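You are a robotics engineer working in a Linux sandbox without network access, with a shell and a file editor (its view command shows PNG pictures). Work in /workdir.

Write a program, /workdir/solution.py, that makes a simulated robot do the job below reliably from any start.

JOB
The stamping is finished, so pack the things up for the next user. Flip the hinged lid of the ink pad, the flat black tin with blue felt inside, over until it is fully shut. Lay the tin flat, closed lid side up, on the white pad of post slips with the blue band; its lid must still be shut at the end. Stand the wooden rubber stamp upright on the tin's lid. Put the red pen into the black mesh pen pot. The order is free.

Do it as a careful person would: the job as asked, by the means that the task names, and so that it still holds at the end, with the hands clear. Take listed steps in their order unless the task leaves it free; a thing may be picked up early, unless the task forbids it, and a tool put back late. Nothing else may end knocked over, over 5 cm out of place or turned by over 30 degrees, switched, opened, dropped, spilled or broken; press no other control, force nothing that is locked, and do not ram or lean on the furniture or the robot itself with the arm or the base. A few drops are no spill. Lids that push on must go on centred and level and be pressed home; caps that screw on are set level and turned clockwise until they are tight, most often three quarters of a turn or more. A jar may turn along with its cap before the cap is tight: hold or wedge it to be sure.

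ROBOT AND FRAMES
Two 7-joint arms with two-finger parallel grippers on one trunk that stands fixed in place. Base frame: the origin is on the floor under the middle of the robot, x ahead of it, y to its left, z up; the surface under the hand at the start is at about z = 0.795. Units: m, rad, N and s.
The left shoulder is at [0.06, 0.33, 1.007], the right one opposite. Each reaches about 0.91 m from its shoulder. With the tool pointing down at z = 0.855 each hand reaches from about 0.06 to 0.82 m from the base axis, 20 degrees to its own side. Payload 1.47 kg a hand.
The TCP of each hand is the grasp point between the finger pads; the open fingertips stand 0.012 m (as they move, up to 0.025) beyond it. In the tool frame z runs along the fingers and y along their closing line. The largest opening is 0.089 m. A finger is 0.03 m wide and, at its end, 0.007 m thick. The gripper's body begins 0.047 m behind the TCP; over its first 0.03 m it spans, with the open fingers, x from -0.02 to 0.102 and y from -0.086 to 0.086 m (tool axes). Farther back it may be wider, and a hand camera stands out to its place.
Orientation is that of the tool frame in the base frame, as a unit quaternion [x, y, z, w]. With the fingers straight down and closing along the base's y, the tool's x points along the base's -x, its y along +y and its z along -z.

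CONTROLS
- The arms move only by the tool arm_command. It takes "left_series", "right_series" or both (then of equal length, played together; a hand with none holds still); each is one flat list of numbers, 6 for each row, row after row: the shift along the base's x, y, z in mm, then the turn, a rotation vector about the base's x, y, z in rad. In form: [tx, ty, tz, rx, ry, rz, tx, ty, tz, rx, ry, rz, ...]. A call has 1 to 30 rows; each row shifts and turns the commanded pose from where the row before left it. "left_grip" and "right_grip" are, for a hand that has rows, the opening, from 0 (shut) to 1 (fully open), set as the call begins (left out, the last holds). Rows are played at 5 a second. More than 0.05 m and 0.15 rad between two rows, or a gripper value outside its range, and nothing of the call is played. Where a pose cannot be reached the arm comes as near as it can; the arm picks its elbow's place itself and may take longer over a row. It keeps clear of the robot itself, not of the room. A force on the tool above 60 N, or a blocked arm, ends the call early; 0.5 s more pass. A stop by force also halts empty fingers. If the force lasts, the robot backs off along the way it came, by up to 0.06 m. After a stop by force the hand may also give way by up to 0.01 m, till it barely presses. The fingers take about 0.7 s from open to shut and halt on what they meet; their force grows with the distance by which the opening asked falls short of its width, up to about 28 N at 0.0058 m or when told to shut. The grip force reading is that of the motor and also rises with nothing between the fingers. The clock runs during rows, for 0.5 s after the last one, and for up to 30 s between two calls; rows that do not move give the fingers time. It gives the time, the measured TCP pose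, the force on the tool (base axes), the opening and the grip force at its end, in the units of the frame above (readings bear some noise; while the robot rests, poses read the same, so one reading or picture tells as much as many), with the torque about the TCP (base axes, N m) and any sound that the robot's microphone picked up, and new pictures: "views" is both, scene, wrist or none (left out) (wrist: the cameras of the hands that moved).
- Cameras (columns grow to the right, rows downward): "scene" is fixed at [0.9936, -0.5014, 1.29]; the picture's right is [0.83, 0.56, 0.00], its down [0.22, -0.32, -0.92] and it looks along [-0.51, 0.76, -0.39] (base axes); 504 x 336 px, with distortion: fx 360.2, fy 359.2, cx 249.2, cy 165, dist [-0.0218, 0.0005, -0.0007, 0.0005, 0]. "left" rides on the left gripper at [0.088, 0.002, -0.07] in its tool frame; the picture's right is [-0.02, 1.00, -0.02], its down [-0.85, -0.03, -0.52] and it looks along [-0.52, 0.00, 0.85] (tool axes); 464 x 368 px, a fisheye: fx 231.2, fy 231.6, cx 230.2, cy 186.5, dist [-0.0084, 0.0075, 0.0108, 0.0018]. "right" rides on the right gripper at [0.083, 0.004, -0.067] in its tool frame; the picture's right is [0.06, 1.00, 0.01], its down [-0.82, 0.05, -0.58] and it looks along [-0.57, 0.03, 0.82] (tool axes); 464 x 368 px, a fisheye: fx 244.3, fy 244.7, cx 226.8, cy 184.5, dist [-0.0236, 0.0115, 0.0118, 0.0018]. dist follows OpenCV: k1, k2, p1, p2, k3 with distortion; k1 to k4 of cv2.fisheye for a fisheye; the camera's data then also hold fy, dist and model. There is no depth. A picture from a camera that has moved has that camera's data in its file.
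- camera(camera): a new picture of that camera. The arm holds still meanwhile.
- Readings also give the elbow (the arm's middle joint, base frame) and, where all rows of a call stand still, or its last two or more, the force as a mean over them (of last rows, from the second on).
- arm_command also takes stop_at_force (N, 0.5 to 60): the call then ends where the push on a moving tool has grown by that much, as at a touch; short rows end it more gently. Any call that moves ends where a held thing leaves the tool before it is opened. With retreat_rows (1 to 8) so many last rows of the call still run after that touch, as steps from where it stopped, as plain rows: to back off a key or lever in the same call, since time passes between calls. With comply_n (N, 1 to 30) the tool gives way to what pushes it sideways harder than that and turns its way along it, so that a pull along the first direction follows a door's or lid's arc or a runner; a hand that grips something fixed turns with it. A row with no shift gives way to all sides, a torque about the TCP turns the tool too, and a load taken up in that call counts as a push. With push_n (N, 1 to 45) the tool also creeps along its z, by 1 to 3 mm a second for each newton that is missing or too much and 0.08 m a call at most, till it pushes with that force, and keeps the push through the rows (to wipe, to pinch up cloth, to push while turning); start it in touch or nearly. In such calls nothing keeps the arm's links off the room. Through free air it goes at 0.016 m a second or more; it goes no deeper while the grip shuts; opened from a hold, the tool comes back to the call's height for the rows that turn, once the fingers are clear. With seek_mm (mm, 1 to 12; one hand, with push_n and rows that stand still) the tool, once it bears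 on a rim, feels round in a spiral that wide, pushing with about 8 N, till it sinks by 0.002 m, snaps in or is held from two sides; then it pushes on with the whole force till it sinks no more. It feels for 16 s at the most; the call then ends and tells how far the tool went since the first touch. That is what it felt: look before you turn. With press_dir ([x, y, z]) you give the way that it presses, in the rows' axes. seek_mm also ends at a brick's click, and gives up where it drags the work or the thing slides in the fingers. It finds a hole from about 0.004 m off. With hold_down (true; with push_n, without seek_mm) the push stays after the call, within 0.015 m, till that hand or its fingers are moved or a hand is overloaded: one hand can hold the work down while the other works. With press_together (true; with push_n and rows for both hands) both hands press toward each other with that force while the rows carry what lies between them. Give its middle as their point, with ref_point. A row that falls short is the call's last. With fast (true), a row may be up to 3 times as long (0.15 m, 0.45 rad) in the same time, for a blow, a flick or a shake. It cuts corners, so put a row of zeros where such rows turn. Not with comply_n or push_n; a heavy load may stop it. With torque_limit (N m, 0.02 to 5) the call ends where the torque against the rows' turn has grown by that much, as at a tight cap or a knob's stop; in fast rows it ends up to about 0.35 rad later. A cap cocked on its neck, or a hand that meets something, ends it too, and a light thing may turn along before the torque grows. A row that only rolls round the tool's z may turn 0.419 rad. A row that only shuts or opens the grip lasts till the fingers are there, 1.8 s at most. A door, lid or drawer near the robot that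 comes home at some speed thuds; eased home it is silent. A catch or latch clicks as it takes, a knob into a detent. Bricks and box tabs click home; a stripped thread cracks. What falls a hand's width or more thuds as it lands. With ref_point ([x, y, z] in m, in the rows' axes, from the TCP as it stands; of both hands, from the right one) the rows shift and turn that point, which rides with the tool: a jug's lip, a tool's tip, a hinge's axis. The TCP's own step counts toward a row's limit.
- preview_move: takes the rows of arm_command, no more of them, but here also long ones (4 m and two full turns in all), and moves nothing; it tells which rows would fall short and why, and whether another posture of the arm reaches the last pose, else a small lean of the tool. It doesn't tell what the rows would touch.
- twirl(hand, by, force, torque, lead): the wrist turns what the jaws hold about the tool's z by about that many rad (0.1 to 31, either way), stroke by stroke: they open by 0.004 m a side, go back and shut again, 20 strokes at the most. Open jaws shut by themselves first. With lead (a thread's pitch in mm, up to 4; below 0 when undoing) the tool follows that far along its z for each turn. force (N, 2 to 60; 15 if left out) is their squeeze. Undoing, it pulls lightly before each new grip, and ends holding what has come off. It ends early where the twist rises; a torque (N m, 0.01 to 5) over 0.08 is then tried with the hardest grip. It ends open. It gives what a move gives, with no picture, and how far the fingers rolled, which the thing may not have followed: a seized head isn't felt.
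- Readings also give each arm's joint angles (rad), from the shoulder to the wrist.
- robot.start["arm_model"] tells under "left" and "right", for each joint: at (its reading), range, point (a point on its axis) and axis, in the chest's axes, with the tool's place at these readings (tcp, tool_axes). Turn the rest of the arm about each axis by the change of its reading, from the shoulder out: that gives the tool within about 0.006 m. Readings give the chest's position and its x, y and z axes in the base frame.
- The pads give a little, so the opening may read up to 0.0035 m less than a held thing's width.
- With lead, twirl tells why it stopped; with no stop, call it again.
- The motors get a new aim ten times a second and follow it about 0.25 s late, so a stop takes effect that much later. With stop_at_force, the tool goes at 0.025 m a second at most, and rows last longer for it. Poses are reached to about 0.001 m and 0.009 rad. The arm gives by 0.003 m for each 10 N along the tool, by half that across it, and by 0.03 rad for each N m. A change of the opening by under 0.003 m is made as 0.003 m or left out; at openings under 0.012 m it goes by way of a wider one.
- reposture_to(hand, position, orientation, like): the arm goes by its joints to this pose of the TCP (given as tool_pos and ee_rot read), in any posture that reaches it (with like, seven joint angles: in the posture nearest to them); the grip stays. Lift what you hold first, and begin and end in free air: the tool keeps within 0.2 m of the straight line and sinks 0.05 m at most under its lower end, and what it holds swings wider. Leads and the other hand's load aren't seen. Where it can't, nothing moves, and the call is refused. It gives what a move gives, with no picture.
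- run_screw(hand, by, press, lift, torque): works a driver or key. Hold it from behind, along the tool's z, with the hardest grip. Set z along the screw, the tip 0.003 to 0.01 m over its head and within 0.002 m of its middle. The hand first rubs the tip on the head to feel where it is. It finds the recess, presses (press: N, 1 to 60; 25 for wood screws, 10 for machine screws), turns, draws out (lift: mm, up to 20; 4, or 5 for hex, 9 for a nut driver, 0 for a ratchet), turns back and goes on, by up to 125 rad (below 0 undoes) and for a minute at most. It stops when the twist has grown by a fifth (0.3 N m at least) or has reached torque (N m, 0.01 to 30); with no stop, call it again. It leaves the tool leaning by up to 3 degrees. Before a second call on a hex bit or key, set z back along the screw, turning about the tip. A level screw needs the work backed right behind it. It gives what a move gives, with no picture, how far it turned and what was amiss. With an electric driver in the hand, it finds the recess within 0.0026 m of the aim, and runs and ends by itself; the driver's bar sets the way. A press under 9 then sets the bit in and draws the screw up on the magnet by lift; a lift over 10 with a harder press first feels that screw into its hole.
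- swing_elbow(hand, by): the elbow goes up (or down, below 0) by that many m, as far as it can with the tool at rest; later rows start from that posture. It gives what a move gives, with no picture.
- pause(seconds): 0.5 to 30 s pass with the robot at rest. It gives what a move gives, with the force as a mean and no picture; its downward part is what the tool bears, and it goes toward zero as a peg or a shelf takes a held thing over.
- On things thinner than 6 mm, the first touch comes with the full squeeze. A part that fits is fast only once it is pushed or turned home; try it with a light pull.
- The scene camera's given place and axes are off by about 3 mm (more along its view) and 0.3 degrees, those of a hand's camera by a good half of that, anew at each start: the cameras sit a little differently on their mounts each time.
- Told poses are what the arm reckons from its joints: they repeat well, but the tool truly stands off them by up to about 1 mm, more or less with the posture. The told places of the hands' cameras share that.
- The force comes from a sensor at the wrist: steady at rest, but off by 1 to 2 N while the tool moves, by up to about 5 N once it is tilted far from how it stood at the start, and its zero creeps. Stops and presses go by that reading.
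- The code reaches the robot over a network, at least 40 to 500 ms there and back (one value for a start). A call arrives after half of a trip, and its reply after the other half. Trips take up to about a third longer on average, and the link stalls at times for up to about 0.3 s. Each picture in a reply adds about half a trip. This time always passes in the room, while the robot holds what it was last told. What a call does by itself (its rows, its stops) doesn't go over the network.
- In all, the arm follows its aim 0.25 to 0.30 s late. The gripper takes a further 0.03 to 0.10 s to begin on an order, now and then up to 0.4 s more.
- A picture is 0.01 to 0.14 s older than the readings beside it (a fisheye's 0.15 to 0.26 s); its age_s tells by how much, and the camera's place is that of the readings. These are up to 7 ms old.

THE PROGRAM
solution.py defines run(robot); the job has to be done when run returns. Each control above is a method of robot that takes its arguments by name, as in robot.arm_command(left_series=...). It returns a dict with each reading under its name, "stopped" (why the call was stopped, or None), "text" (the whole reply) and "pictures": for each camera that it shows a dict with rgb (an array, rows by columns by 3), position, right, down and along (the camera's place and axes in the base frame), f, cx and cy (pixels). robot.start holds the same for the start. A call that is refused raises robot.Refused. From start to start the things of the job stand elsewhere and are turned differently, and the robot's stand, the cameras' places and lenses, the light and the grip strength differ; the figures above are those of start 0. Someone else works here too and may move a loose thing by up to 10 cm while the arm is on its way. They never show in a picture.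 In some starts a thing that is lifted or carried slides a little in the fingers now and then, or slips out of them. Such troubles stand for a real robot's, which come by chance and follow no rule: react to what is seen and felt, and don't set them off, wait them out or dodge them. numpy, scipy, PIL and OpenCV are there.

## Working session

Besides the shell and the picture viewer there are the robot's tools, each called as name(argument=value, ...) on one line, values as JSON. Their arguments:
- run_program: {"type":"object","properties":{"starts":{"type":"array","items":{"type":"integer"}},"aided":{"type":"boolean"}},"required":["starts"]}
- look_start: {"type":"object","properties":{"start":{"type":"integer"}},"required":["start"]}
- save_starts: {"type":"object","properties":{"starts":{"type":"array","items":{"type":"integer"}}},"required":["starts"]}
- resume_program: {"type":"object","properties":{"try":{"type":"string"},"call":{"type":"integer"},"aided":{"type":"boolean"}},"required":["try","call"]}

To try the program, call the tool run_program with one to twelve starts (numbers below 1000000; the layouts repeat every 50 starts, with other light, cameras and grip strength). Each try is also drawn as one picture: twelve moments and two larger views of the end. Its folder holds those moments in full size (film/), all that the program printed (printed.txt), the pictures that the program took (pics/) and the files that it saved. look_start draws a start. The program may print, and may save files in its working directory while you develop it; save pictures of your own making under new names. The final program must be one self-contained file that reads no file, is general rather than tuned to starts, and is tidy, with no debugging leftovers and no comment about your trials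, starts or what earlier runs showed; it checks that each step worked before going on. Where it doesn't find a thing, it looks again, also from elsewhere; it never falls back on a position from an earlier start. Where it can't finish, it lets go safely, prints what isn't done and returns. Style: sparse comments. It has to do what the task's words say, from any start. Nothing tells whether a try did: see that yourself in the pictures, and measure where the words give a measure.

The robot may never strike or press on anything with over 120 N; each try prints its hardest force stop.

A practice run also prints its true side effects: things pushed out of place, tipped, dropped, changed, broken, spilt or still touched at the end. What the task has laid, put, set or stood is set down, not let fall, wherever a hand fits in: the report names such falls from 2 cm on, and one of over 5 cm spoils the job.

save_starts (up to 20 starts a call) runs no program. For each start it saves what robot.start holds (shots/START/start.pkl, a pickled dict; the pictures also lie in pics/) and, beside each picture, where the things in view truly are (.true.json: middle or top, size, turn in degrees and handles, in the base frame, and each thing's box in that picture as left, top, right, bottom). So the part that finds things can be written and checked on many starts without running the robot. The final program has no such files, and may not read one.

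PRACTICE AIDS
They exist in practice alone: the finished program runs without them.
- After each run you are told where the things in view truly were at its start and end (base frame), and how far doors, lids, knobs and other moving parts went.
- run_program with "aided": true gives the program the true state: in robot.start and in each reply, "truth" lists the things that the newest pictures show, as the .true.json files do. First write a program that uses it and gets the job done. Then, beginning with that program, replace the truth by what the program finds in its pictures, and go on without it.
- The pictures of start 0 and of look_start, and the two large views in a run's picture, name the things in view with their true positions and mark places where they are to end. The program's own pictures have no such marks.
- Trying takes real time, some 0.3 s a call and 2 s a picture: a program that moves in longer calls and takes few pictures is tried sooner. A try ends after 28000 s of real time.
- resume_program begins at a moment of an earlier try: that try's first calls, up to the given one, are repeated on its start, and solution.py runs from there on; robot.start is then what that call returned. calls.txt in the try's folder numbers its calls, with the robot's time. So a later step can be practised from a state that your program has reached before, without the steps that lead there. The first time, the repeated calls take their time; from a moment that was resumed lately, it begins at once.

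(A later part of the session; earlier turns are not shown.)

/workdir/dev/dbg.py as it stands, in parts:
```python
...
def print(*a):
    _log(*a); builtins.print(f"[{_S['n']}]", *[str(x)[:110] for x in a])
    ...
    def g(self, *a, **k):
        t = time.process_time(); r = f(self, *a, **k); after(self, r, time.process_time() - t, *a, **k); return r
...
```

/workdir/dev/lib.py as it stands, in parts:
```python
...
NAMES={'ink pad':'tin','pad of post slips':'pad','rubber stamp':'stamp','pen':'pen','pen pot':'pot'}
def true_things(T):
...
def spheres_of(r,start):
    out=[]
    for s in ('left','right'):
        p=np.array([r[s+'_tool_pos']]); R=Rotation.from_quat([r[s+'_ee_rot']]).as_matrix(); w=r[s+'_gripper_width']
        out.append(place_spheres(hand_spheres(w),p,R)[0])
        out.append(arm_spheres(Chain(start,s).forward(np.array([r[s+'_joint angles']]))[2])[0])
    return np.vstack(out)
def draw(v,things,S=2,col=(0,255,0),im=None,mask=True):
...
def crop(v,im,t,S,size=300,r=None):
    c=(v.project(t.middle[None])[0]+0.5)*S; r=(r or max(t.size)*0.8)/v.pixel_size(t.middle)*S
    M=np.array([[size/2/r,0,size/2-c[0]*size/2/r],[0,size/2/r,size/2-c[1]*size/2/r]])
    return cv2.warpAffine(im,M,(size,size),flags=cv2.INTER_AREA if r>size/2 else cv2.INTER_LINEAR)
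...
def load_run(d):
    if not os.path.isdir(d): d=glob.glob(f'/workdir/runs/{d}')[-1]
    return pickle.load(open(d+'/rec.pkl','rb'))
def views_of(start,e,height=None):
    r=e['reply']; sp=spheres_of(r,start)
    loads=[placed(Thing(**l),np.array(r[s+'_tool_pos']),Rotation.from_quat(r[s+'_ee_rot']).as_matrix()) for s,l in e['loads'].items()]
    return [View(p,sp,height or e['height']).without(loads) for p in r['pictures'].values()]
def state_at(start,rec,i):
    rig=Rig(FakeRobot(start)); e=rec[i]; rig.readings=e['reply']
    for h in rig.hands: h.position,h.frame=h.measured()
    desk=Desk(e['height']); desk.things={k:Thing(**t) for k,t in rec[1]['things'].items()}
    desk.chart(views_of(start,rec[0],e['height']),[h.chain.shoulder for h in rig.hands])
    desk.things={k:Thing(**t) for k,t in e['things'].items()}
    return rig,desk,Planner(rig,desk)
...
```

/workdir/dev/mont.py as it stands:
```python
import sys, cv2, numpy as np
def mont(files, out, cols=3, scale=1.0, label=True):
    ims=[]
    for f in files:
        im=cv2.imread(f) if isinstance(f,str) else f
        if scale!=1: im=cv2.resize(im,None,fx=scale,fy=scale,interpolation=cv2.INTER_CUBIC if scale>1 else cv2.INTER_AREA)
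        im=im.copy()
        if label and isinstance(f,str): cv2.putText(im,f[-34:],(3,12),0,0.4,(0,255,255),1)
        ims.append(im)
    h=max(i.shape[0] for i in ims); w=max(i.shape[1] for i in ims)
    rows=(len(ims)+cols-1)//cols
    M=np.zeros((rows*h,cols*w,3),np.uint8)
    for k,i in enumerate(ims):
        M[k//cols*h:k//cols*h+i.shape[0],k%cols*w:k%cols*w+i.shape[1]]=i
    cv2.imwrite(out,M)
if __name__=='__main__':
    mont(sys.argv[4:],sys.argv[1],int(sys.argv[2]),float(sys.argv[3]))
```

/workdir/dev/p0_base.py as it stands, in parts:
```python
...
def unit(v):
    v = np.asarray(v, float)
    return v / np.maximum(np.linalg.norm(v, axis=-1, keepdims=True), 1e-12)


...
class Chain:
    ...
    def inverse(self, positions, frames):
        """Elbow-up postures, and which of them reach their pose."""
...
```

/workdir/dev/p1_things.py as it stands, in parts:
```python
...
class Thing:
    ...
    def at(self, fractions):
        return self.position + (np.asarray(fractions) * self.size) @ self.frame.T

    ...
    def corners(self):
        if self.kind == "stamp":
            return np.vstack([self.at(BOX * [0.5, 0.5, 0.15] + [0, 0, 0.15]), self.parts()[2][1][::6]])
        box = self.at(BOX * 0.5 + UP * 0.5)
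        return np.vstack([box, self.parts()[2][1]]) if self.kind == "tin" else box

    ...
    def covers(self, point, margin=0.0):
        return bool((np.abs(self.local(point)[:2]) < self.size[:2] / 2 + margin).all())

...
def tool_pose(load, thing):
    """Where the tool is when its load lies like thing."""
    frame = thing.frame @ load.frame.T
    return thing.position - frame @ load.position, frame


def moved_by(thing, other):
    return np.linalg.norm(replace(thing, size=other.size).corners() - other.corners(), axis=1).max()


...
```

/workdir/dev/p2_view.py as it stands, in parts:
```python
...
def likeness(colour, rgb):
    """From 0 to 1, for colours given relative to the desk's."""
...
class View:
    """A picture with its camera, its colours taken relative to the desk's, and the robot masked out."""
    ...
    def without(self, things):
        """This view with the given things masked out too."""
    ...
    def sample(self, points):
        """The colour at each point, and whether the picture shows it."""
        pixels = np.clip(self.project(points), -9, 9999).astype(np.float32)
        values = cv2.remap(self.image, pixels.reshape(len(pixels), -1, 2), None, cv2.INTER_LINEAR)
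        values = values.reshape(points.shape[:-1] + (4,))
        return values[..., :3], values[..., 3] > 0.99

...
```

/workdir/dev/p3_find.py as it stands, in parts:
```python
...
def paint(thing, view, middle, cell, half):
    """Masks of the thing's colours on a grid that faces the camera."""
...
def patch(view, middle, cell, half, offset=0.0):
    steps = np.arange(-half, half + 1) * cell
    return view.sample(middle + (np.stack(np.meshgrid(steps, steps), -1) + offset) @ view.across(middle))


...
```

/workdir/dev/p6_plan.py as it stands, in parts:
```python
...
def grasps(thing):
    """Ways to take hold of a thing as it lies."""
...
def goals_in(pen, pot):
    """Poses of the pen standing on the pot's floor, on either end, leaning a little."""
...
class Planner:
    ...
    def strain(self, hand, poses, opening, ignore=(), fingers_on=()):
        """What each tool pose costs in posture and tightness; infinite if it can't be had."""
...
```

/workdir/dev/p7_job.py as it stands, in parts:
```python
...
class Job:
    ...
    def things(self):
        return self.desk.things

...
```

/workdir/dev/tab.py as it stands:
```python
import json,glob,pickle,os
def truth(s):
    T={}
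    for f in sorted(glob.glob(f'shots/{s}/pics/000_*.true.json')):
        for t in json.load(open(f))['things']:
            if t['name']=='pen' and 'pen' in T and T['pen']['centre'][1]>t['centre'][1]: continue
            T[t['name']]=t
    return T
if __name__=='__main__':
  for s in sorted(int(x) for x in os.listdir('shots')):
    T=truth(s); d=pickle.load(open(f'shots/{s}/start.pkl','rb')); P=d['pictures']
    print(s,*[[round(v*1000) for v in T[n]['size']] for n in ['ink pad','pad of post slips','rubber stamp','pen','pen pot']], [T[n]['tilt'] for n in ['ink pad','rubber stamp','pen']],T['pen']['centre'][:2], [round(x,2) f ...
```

```bash
cd /workdir; cat > dev/lg.sh <<'E'
# lg.sh run from to [grep]
awk -v a=$2 -v b=$3 '{n=substr($1,2)+0; if(n>=a&&n<=b)print}' /workdir/runs/$1/log.txt | grep -E "${4:-.}" | sed 's/stopped in row//; s/the force on the tool changed by as much as/F/; s/heard: None//; s/  */ /g' | cut -c1-${W:-170}
E
sh dev/lg.sh 008_start2 60 84 'pot|load|plan' | head -14; echo; sh dev/lg.sh 008_start6 45 110 'pad|STEP' | head -12; echo; sh dev/lg.sh 008_start8 26 37 'tin'; sh dev/lg.sh 008_start8 99 160 'stamp|touch|grip'
```

```text
[70 159.2] load 0.0 pen sc 0.84 at [0.64 0.269 1.009] yaw 180 tilt 79 size [145.9 10.8 11. ] ERR [-0. -1. 6.] yaw -3 tilt 79 0.0139
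[70 159.2] find pot sc 0.73 at [0.633 0.267 0.861] yaw -0 tilt 0 size [ 92.3 92.3 103.3] ERR [ 8. -1. -2.] yaw 59 tilt 0 0.0s
[72 162.1] load 0.0 pen sc 0.84 at [0.647 0.267 1.009] yaw 180 tilt 79 size [145.9 10.8 11. ] ERR [-1. -1. 6.] yaw -3 tilt 79 0.0139
[72 162.1] find pot sc 0.74 at [0.64 0.265 0.861] yaw -0 tilt 0 size [ 91.1 91.1 103.2] ERR [15. -3. -2.] yaw 59 tilt 0 0.0s
[74 165.0] load 0.0 pen sc 0.84 at [0.655 0.265 1.009] yaw 180 tilt 79 size [145.9 10.8 11. ] ERR [-0. -1. 5.] yaw -3 tilt 79 0.0139
[74 165.0] find pot sc 0.74 at [0.647 0.263 0.86 ] yaw 3 tilt 0 size [ 90.1 90.1 102.5] ERR [22. -5. -3.] yaw 62 tilt 0 0.0s
[76 168.0] load 0.0 pen sc 0.84 at [0.662 0.263 1.008] yaw 180 tilt 79 size [145.9 10.8 11. ] ERR [-0. -1. 5.] yaw -3 tilt 79 0.0139
[76 168.0] find pot sc 0.74 at [0.654 0.261 0.86 ] yaw 6 tilt 0 size [ 89.4 89.4 101.5] ERR [29. -7. -3.] yaw 65 tilt 0 0.0s
[78 170.8] load 0.0 pen sc 0.84 at [0.668 0.261 1.007] yaw 180 tilt 79 size [145.9 10.8 11. ] ERR [-1. -1. 5.] yaw -3 tilt 79 0.0139
[78 170.8] find pot sc 0.74 at [0.661 0.259 0.86 ] yaw 6 tilt 0 size [ 88.9 88.9 100.8] ERR [36. -9. -3.] yaw 65 tilt 0 0.0s
[80 173.7] load 0.0 pen sc 0.84 at [0.675 0.259 1.007] yaw 180 tilt 79 size [145.9 10.8 11. ] ERR [ 0. -2. 6.] yaw -2 tilt 79 0.0139
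[80 173.7] find pot sc 0.75 at [0.667 0.258 0.86 ] yaw 5 tilt 0 size [88.4 88.4 99.9] ERR [ 42. -10. -3.] yaw 64 tilt 0 0.0s
[82 176.6] load 0.0 pen sc 0.84 at [0.682 0.258 1.006] yaw 180 tilt 79 size [145.9 10.8 11. ] ERR [-0. -2. 5.] yaw -2 tilt 79 0.0139
[82 176.6] find pot sc 0.76 at [0.673 0.257 0.859] yaw 7 tilt 0 size [88. 88. 99.1] ERR [ 48. -11. -4.] yaw 66 tilt 0 0.0s

[45 117.4] find pad sc 0.81 at [0.494 0.224 0.688] yaw 106 tilt 0 size [137.1 97.4 8.4] ERR [ 3. -1. 1.] yaw -0 tilt 0 0.0s
[47 121.4] find pad sc 0.48 at [0.492 0.224 0.688] yaw 106 tilt 0 size [136.1 96.6 8.4] ERR [ 1. -1. 1.] yaw 0 tilt 0 0.6s
[57 145.0] find pad sc 0.03 at [0.493 0.226 0.688] yaw 106 tilt 0 size [137.5 97. 8.4] ERR [2. 1. 1.] yaw 0 tilt 0 1.0s
[57 145.0] find pad sc 0.03 at [0.493 0.226 0.688] yaw 106 tilt 0 size [137.5 97. 8.4] ERR [2. 1. 1.] yaw 0 tilt 0 1.0s
[62 156.1] find pad sc 0.10 at [0.494 0.227 0.688] yaw 105 tilt 0 size [136.4 97.1 8.4] ERR [3. 2. 1.] yaw -1 tilt 0 1.0s
[62 156.1] find pad sc 0.10 at [0.494 0.227 0.688] yaw 105 tilt 0 size [136.4 97.1 8.4] ERR [3. 2. 1.] yaw -1 tilt 0 0.9s
[67 173.1] find pad sc 0.11 at [0.493 0.226 0.688] yaw 106 tilt 0 size [137.4 96.7 8.4] ERR [2. 1. 1.] yaw 0 tilt 0 1.1s
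[67 173.1] find pad sc 0.11 at [0.493 0.226 0.688] yaw 106 tilt 0 size [137.4 96.7 8.4] ERR [2. 1. 1.] yaw 0 tilt 0 1.0s
[71 183.6] find pad sc 0.37 at [0.48 0.586 0.687] yaw -176 tilt 0 size [128.9 91.3 7.9] ERR [-11. 361. -0.] yaw 78 tilt 0 1.2s
[71 183.6] find pad sc 0.37 at [0.48 0.586 0.687] yaw -176 tilt 0 size [128.9 91.3 7.9] ERR [-11. 361. -0.] yaw 78 tilt 0 1.2s
[71 183.6] STEP pen missing ['pad']
[96 242.0] find pad sc 0.01 at [0.493 0.226 0.688] yaw 106 tilt 0 size [137.5 96.7 8.4] ERR [2. 1. 1.] yaw 0 tilt 0 1.0s

[29 75.8] find tin sc 1.00 at [ 0.559 -0.553 0.78 ] yaw -161 tilt 0 size [114.3 75. 14.5] lid 0 ERR [-2. 1. -1.] yaw 0 tilt 0 0.0s
[29 75.8] STEP tin missing []
[29 75.8] plan tin right final=True cost 0.09 (grasp 0.04) pitch 0.00->0.00 roll 0.76->-1.01 to [ 0.47 -0.163 0.79 ] 0.2s
[32 85.0] find tin sc 1.00 at [ 0.558 -0.554 0.781] yaw -161 tilt 0 size [115.2 75.6 14.6] lid 0 ERR [-3. -0. -0.] yaw 0 tilt 0 0.0s
[34 87.8] find tin sc 0.30 at [ 0.535 -0.617 0.783] yaw -71 tilt 0 size [125.8 81.6 15.8] lid 0 ERR [22. -8. 2.] yaw 90 tilt 0 0.9s
[34 87.8] Setback: the tin can't be made out where it was.
[99 242.6] Setback: the stamp slipped out of the fingers.
[102 251.0] find stamp sc 0.81 at [ 0.422 -0.234 0.791] yaw 148 tilt 90 size [63.1 34.4 85.4] ERR [-0. -2. -3.] yaw 1 tilt 82 0.8s
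[102 251.0] STEP stamp missing []
[102 251.0] plan stamp left final=True cost 2.88 (grasp 2.16) pitch -0.35->1.22 roll 1.98->-0.01 to [ 0.473 -0.165 0.839] 0.9s
[105 265.4] find stamp sc 0.83 at [ 0.42 -0.236 0.791] yaw 146 tilt 90 size [63.8 33.7 81.7] ERR [-2. -4. -3.] yaw -1 tilt 82 0.0s
[107 268.3] find stamp sc 0.67 at [ 0.421 -0.235 0.791] yaw 147 tilt 90 size [64.2 33.3 80.3] ERR [-1. -3. -3.] yaw -0 tilt 82 0.2s
[110 274.7] touch left 9.2 q [0.593, 0.782, 0.365, 1.489, 0.12, 0.812, 1.759]
[111 275.8] Setback: the fingers came down on something at the stamp.
[112 277.0] grip left (0.089,) 0.0888
[116 290.2] find stamp sc 0.83 at [ 0.421 -0.235 0.791] yaw 148 tilt 90 size [64.7 33.9 83.3] ERR [-1. -3. -3.] yaw 1 tilt 82 0.0s
[116 290.2] STEP stamp missing []
[116 290.2] plan stamp left final=True cost 2.64 (grasp 1.90) pitch -0.35->1.22 roll 1.98->-0.00 to [ 0.473 -0.165 0.838] 0.9s
[119 303.9] find stamp sc 0.88 at [ 0.42 -0.236 0.791] yaw 146 tilt 90 size [64.7 33.4 80.4] ERR [-2. -4. -3.] yaw -1 tilt 82 0.0s
[121 306.8] find stamp sc 0.70 at [ 0.421 -0.234 0.791] yaw 147 tilt 90 size [64.6 33.1 79.3] ERR [-1. -2. -3.] yaw -0 tilt 82 0.2s
[124 313.1] touch left 9.3 q [0.583, 0.794, 0.386, 1.475, 0.084, 0.819, 1.789]
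[125 314.4] Setback: the fingers came down on something at the stamp.
[126 315.7] grip left (0.089,) 0.0888
[130 328.1] find stamp sc 0.86 at [ 0.421 -0.235 0.791] yaw 148 tilt 90 size [64.4 33.3 81. ] ERR [-1. -3. -3.] yaw 1 tilt 82 0.0s
[130 328.1] STEP stamp missing []
[130 328.1] plan stamp left final=True cost 2.39 (grasp 1.63) pitch -0.35->1.22 roll 1.97->-0.00 to [ 0.473 -0.165 0.837] 0.2s
[133 341.3] find stamp sc 0.89 at [ 0.421 -0.236 0.791] yaw 146 tilt 90 size [64.7 33.2 79.5] ERR [-1. -4. -3.] yaw -1 tilt 82 0.0s
[135 344.2] find stamp sc 0.75 at [ 0.42 -0.235 0.79 ] yaw 146 tilt 90 size [64.8 33. 78.4] ERR [-2. -3. -4.] yaw -1 tilt 82 0.0s
[138 350.2] touch left 9.3 q [0.571, 0.801, 0.403, 1.468, 0.072, 0.824, 1.78]
[139 351.5] Setback: the fingers came down on something at the stamp.
[140 352.7] grip left (0.089,) 0.0888
[144 365.1] find stamp sc 0.84 at [ 0.42 -0.236 0.79 ] yaw 147 tilt 90 size [64.4 33. 79.2] ERR [-2. -4. -4.] yaw 1 tilt 82 0.0s
[144 365.1] STEP stamp missing []
[144 365.1] plan stamp right final=True cost 2.20 (grasp 1.26) pitch -0.35->1.22 roll 0.70->0.05 to [ 0.473 -0.166 0.836] 0.2s
[147 376.3] find stamp sc 0.86 at [ 0.418 -0.239 0.791] yaw 146 tilt 90 size [66.2 33.8 80.1] ERR [-4. -7. -3.] yaw -0 tilt 82 0.0s
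[149 379.2] find stamp sc 0.75 at [ 0.417 -0.241 0.791] yaw 146 tilt 90 size [66.8 34. 80. ] ERR [-5. -9. -3.] yaw -0 tilt 82 0.0s
[153 387.6] touch right -0.0 q [0.209, 0.23, 0.176, 2.265, -0.276, 0.965, -0.391]
[155 390.8] grip right (0.0,) 0.0323
[156 391.9] grip right (None,) 0.0323
[159 399.9] load 0.0 stamp sc 0.75 at [ 0.473 -0.166 0.877] yaw 115 tilt 0 size [66.8 34. 80. ] ERR [ 3. 2. -11.] yaw -0 tilt 8 0.0323
```

```bash
cd /workdir; cat > dev/pic.py <<'E'
# pic.py run:call:cam[:kind] ...  (raw picture with the known things' outlines; with kind, a crop)
exec(open('/workdir/dev/lib.py').read())
ims=[];cache={}
for a in sys.argv[1:]:
    d,n,cam,*k=a.split(':')
    start,rec=cache.setdefault(d,load_run(d))
    i=[j for j,e in enumerate(rec) if e['n']>=int(n)][0]; e=rec[i]; P=e['reply']['pictures']
    p=P[cam] if cam in P else [v for c,v in P.items() if c!='scene'][0]
    v=View(p,[],e['height']); th={q:Thing(**t) for q,t in rec[min(i+1,len(rec)-1)]['things'].items()}
    th={**{q:Thing(**t) for q,t in e['things'].items()},**th}
    S=3 if k else 1
    im=cv2.resize(np.array(p['rgb'])[...,::-1].copy(),None,fx=S,fy=S,interpolation=cv2.INTER_CUBIC)
    im=draw(v,[th[k[0]]] if k else [t for t in th.values() if (t.middle-v.position)@v.axes[2]>0.03],S,im=im)
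    if k: im=crop(v,im,th[k[0]],S,size=330)
    im=cv2.resize(im,None,fx=330/im.shape[0],fy=330/im.shape[0])[:,:495]; c=np.zeros((330,495 if any(a.count(':')==2 for a in sys.argv[1:]) else 330,3),np.uint8); c[:,:im.shape[1]]=im; ims.append(c)
n=1500//ims[0].shape[1]
if len(ims)>n: ims+=[ims[0]*0]*(-len(ims)%n)
cv2.imwrite('/workdir/view/a.png',np.vstack([np.hstack(ims[i:i+n]) for i in range(0,len(ims),n)]))
E
python3 dev/pic.py 008_start2:70:scene 008_start2:70:w 008_start8:34:w 008_start6:57:left:pad 008_start8:105:w:stamp 008_start8:107:w
```

```text
(no output)
```

View /workdir/view/a.png

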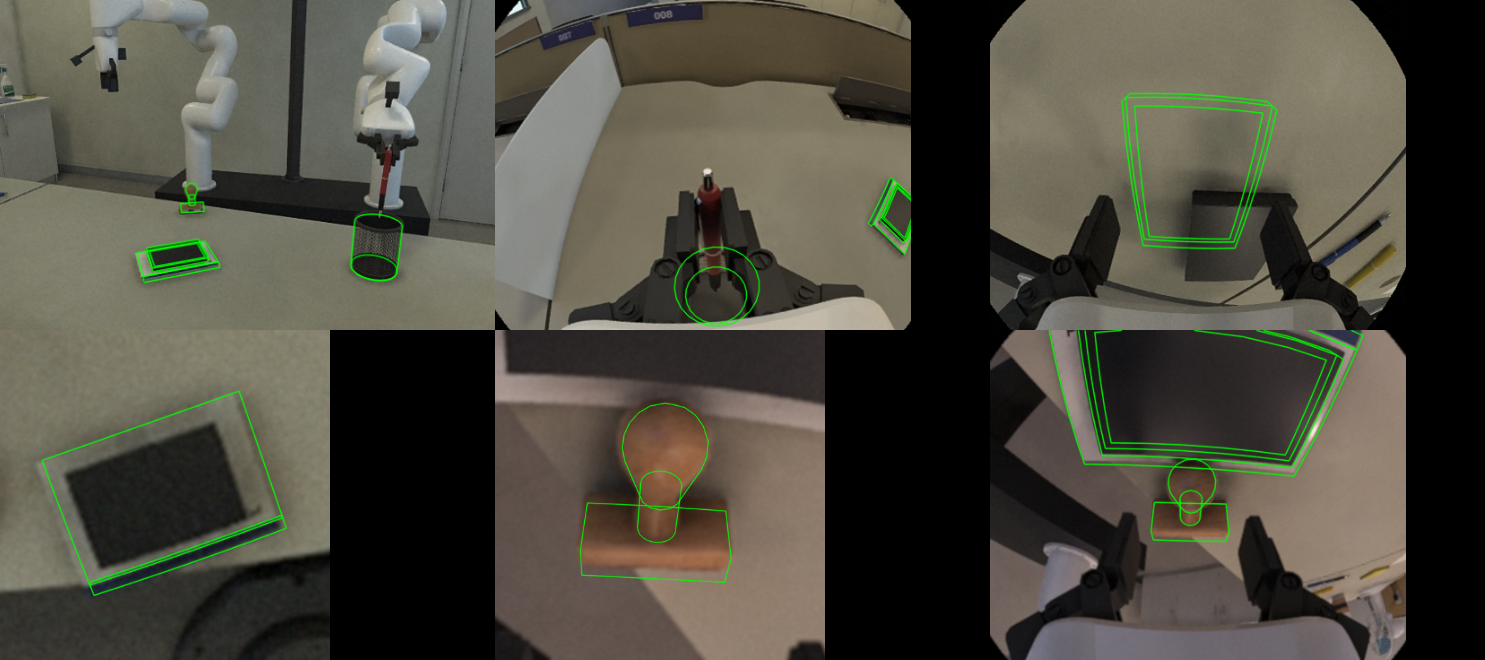

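```bash
cd /workdir; cat > /tmp/a.py <<'E'
exec(open('dev/lib.py').read())
start,rec=load_run('008_start10')
i=[j for j,e in enumerate(rec) if e['n']>=50][0]
rig,desk,pl=state_at(start,rec,i+1)
print({k:(t.middle,t.size) for k,t in desk.things.items()},[h.chain.shoulder for h in rig.hands])
pen,pot=desk.things['pen'],desk.things['pot']
G=grasps(pen); goals=goals_in(pen,pot)
for h in rig.hands:
    st=pl.strain(h,[tool_pose(g.load,pen) for g in G],0.04,[],['pen','pad']); print(h.side,st.round(1))
    poses=[tool_pose(g.load,q) for g in G for q,c in goals]; poses=[p for p in poses if p[1][2,2]<-0.1]
    d=np.array([np.linalg.norm(p-0.247*f[:,2]-h.chain.shoulder) for p,f in poses]); print(len(poses),d.min())
    ok=[p for p,x in zip(poses,d) if x<0.725]
    if ok:
        q,r=h.chain.inverse(*(np.array(a) for a in zip(*ok))); print(len(ok),r.sum(), pl.strain(h,ok,0.04,['pen'],['pad']).min())
E
python3 /tmp/a.py
```

```text
{'stamp': (array([0.4911, 0.1058, 0.7592]), array([0.0587, 0.0305, 0.0767])), 'pad': (array([0.7487, 0.1255, 0.7251]), array([0.1421, 0.1009, 0.0085])), 'pot': (array([0.9843, 0.8539, 0.7707]), array([0.0807, 0.0807, 0.0988])), 'pen': (array([0.6029, 0.1861, 0.7257]), array([0.1292, 0.0096, 0.0096])), 'tin': (array([0.7485, 0.1278, 0.7365]), array([0.1053, 0.0679, 0.0134]))} [array([ 0.0601, -0.3301,  1.0071]), array([0.0599, 0.3299, 1.0071])]
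right [inf inf inf inf 1.  inf 0.1 inf 0.3 0.9 0.4 0.3 0.4 inf 0.4 inf 1.4 inf inf inf inf inf inf inf]
2304 1.2249483556383542
left [0.3 0.3 0.2 0.2 0.3 0.2 0.5 0.4 0.7 0.7 0.8 0.8 0.2 0.2 0.1 0.1 0.1 0.1 0.2 0.2 0.4 0.5 0.7 0.7]
2304 0.786370682276436
```

```bash
cd /workdir; sh dev/lg.sh 008_start10 0 50 pot; python3 dev/pic.py 008_start10:3:scene 008_start10:3:left 008_start10:3:right
```

```text
[3 9.1] find pot sc 0.82 at [0.984 0.851 0.775] yaw -3 tilt 0 size [80.7 80.7 98.7] ERR [107. 474. 7.] yaw 13 tilt 0 0.2s
[26 73.3] find pot sc 0.79 at [0.984 0.853 0.771] yaw -3 tilt 0 size [80.7 80.7 98.8] ERR [107. 476. 3.] yaw 13 tilt 0 0.0s
[50 129.8] find pot sc 0.83 at [0.984 0.854 0.771] yaw -3 tilt 0 size [80.7 80.7 98.8] ERR [107. 477. 3.] yaw 13 tilt 0 0.0s
```

View /workdir/view/a.png

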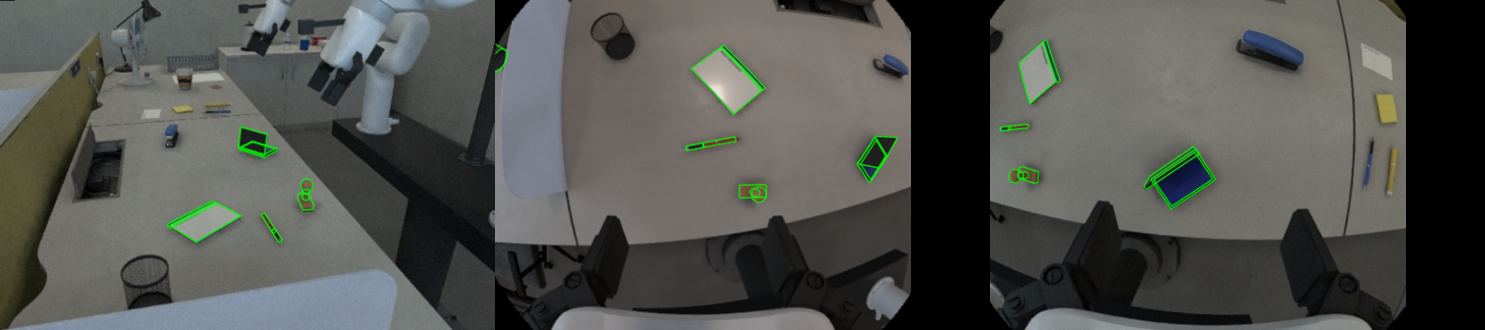

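```bash
cd /workdir; cat > /tmp/a.py <<'E'
exec(open('dev/lib.py').read())
for d in sorted(glob.glob('runs/008*')+glob.glob('runs/007_start[047]')):
    start,rec=load_run(d)
    for e in (rec[0],rec[-1]):
        T=true_things(e['reply']['truth']); 
        if 'pad' not in T: continue
        pad=T['pad']; V=[v.without([T['tin']] if 'tin' in T else []) for v in views_of(start,e,pad.position[2])]
        o=d[5:]
        for v in V:
            cell,half=0.0015,100
            rgb,seen=patch(v,pad.middle,cell,half)
            o+=' |'
            M=paint(pad,v,pad.middle,cell,half); al=sum(M.values()); M['ring']=cv2.dilate(al,np.ones((25,25)))-cv2.dilate(al,np.ones((13,13)))
            for c,m in M.items():
                ins=rgb[(cv2.erode(m,np.ones((3,3)))>0)&seen]
                o+=f" {c[0]}"+(' '.join(f"{x*100:.0f}" for x in np.median(ins,0)) if len(ins) else '-')
        print(o)
E
python3 /tmp/a.py
```

```text
007_start0 | w153 155 166 b87 99 128 r98 98 100 | w155 153 162 b57 64 87 r101 101 103 | w154 151 158 b60 63 84 r100 99 98
007_start0 | w123 117 112 b65 71 90 r92 93 94 | w135 128 125 b57 59 72 r98 97 96 | w132 127 128 b53 55 72 r95 94 92
007_start4 | w116 117 124 b62 64 72 r97 96 97 | w111 112 117 b48 51 67 r92 91 91 | w106 107 111 b29 35 57 r87 87 86
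007_start4 | w94 96 105 b63 65 71 r94 94 94 | w89 90 95 b48 51 65 r89 90 90 | w91 91 93 b26 31 51 r86 85 84
007_start7 | w125 122 122 b58 59 71 r104 104 102 | w137 132 131 b45 50 65 r116 115 113 | w- b- r-
007_start7 | w114 112 111 b69 70 75 r104 103 101 | w113 110 110 b39 44 57 r115 114 112 | w- b- r-
008_start10 | w128 129 130 b70 73 83 r98 98 98 | w129 131 134 b45 51 67 r96 96 97 | w141 141 142 b56 61 76 r104 103 102
008_start10 | w113 114 116 b70 73 79 r95 95 95 | w111 110 109 b42 46 57 r94 94 94 | w119 118 117 b59 62 69 r101 100 99
008_start11 | w117 116 121 b102 103 109 r104 103 103 | w106 108 107 b40 42 51 r97 96 96 | w110 111 109 b59 59 61 r102 102 101
008_start11 | w113 113 112 b77 79 83 r101 100 100 | w95 95 92 b39 40 46 r94 94 93 | w98 98 96 b60 60 60 r99 98 97
008_start12 | w124 123 127 b48 52 66 r102 102 102 | w116 115 120 b97 98 106 r97 97 96 | w123 121 125 b64 66 75 r102 101 100
008_start12 | w115 114 117 b61 64 72 r100 99 98 | w107 105 108 b89 90 96 r94 93 92 | w99 97 99 b61 63 68 r96 95 94
008_start13 | w111 111 115 b52 54 62 r103 103 102 | w109 109 113 b71 72 83 r100 100 100 | w109 110 113 b79 82 93 r103 102 102
008_start13 | w104 103 106 b53 54 61 r100 99 98 | w101 100 104 b64 66 74 r96 96 95 | w98 98 102 b63 66 75 r97 96 95
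008_start2 | w144 142 151 b66 70 81 r100 100 100 | w145 143 150 b55 61 79 r100 100 100 | w152 149 156 b47 52 71 r103 103 102
008_start2 | w129 126 131 b71 72 80 r98 98 97 | w119 116 122 b72 76 85 r99 99 98 | w128 127 133 b41 45 61 r100 100 99
008_start3 | w107 112 112 b39 43 51 r98 97 97 | w108 113 114 b50 57 72 r95 95 95 | w111 116 117 b55 59 73 r101 100 100
008_start3 | w102 106 106 b39 42 47 r95 95 94 | w94 96 93 b41 47 59 r94 94 93 | w98 100 98 b47 50 60 r100 99 98
008_start5 | w139 141 150 b119 120 132 r98 98 99 | w121 124 133 b47 50 67 r97 97 98 | w124 126 133 b73 76 85 r98 97 97
008_start5 | w111 113 121 b95 96 108 r98 98 99 | w101 102 108 b49 51 63 r96 96 96 | w106 108 113 b80 81 88 r100 99 98
008_start6 | w102 103 108 b44 45 54 r80 79 80 | w101 103 110 b44 49 64 r89 88 88 | w100 101 105 b30 34 51 r89 89 88
008_start6 | w77 78 82 b49 49 53 r78 77 77 | w73 73 73 b38 40 47 r83 82 82 | w82 81 83 b38 39 45 r86 85 86
008_start8 | w126 128 142 b87 90 105 r88 89 91 | w122 124 134 b34 39 59 r93 94 94 | w121 123 135 b52 57 75 r92 92 93
008_start8 | w107 108 116 b51 53 67 r87 88 90 | w98 99 104 b32 35 50 r92 93 93 | w102 105 114 b40 44 60 r93 93 93
008_start9 | w131 136 129 b76 78 82 r93 94 94 | w127 136 130 b68 74 89 r90 91 92 | w133 140 134 b38 44 67 r97 97 97
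008_start9 | w117 120 109 b77 79 83 r92 93 95 | w116 121 110 b57 61 66 r87 88 89 | w120 124 115 b36 41 60 r93 93 93
```

```bash
cd /workdir; cat > /tmp/a.py <<'E'
exec(open('dev/lib.py').read())
best={}
for d in sorted(glob.glob('runs/008*')):
    start,rec=load_run(d)
    for i,e in enumerate(rec[:-1]):
        sp=spheres_of(e['reply'],start)
        for c,p in e['reply']['pictures'].items():
            if c=='scene': continue
            v=None
            for k,t in rec[i+1]['things'].items():
                if k not in e['things']: continue
                t=Thing(**t); ray=t.middle-p['position']; dist=np.linalg.norm(ray)
                if dist>0.3 or moved_by(t,Thing(**e['things'][k]))>0.01 or unit(ray)@p['along']<0.75: continue
                v=v or View(p,sp,e['height'])
                if v.sample(t.corners())[1].mean()<0.95: continue
                key=k
                if k=='stamp': key+='side' if unit(ray)[2]>-0.65 else 'top'; key+='x' if abs(unit(ray*[1,1,0])@t.frame[:,0])>0.7 else 'y'
                if k=='pad':
                    if 'tin' not in e['things'] or t.covers(e['things']['tin']['position']): continue
                    key+='far' if ray@t.frame[:,1]>0 else 'near'
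                if k=='pen' and not t.upright: continue
                if key not in best or dist<best[key][0]: best[key]=(dist,v,t,d,e['n'])
ims=[]
for k,(dist,v,t,d,n) in sorted(best.items()):
    if k in('tin','stamptopx'): continue
    print(k,round(dist,2),d,n); ims.append(crop(v,draw(v,[t],4,mask=False),t,4,size=370,r=t.size.max()*0.66))
ims+=[ims[0]*0]*(-len(ims)%4)
cv2.imwrite('view/a.png',np.vstack([np.hstack(ims[i:i+4]) for i in range(0,len(ims),4)]))
E
python3 /tmp/a.py
```

```text
pen 0.18 runs/008_start6 74
pot 0.2 runs/008_start12 12
stampsidey 0.16 runs/008_start8 135
stamptopy 0.2 runs/008_start8 147
```

View /workdir/view/a.png

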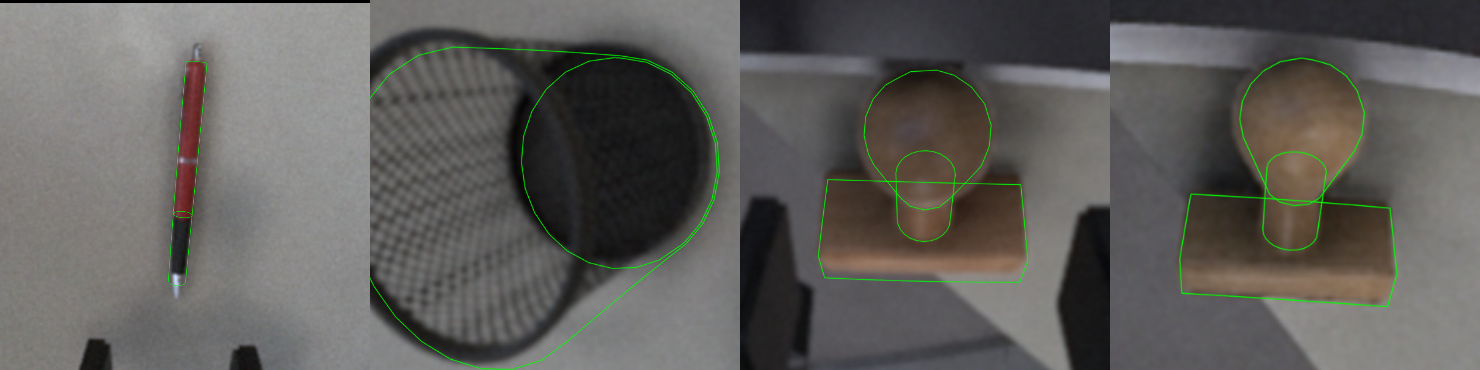

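```bash
cd /workdir; cat > /tmp/a.py <<'E'
exec(open('dev/lib.py').read())
acc={}
def add(k,a): acc.setdefault(k,[]).append(a)
sizes={}
for d in sorted(glob.glob('runs/00[678]*')):
    start,rec=load_run(d)
    for i,e in enumerate(rec[:-1]):
        if e['loads']: continue
        T=true_things(e['reply']['truth']); V=None
        raw={NAMES[t['name']]:t for t in sorted(e['reply']['truth'],key=lambda t:t['centre'][1]) if t['name'] in NAMES}
        if i==0:
            for k,t in raw.items(): sizes.setdefault(k,[]).append(t['size'])
        for k in('pen','pad','stamp','pot'):
            if k not in T or T[k].tilt>1 or k not in rec[i+1]['things']: continue
            t=T[k]; m=Thing(**rec[i+1]['things'][k])
            if np.linalg.norm(m.middle-t.middle)>0.01: continue
            if k in('pad',) and i>2: continue
            if k in ('stamp','pot'): t.size=np.array(raw[k]['size'])
            V=V or views_of(start,e)
            for v in V:
                ray=t.middle-v.position; dist=np.linalg.norm(ray)
                if v.sample(t.corners())[1].mean()<0.99: continue
                a,b=np.meshgrid(np.linspace(-.6,.6,241),np.linspace(.6,-.6,241))
                if k=='pen' and dist<0.25: add(k,v.sample(t.at(np.stack([a,b*13,a*0+.5],-1)))[0])
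                if k=='pad' and v.fisheye and dist<0.5: add(k+('far' if ray@t.frame[:,1]>0 else 'near'),v.sample(t.at(np.stack([a,b,a*0+1],-1)))[0])
                if k=='stamp' and not v.fisheye and dist<0.9 and abs(unit(ray*[1,1,0])@t.frame[:,1])>0.9 and t.position[2]<e['height']+.01 and unit(ray)[2]>-0.6: add(k,v.sample(replace(t,position=m.position).at(np.stack([a,a*0,b+.5],-1)))[0])
for k,s in sizes.items(): s=np.array(s); print(k,s.mean(0),(s/s.max(1,keepdims=True)).std(0))
ims=[]
for k,a in acc.items():
    print(k,len(a)); im=cv2.resize(np.clip(np.median(a,0)[...,::-1]*150,0,255).astype(np.uint8),(360,360))
    for j in range(1,12): im[j*30,:12]=(0,255,0); im[:12,j*30]=(0,255,0)
    cv2.rectangle(im,(30,30),(330,330),(0,255,0),1); ims.append(im)
m=np.median(acc['pen'],0)[118:123].mean(0); x=np.linspace(-.6,.6,241); print('red',x[likeness('red',m)>0.5][[0,-1]],'dark',x[(m[:,0]<0.55)][[0,-1]])
for k in('padfar','padnear'): print(k,(np.median(acc[k],0)[:50:2,90:150].mean(1)[:,0]*100).round().astype(int))
cv2.imwrite('view/a.png',np.hstack(ims))
E
python3 /tmp/a.py
```

```text
pad [0.1457 0.1034 0.0089] [0.     0.0026 0.0024]
tin [0.1083 0.0709 0.0138] [0.     0.0028 0.0034]
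pot [0.0805 0.0805 0.0988] [0.0024 0.0024 0.    ]
stamp [0.061  0.0313 0.0769] [0.0044 0.0042 0.    ]
pen [0.1429 0.0124 0.0101] [0.     0.0019 0.0019]
padnear 6
pen 15
padfar 4
red [-0.44   0.165] dark [0.16 0.4 ]
padfar [ 96  95  95  94  93  92  91  87  81  72  63  55  48  44  44  46  49  58  71  84  95 105 113 118 120]
padnear [ 88  86  85  83  82  80  77  74  68  61  54  49  48  45  40  35  35  39  52  72  93 105 108 113 115]
```

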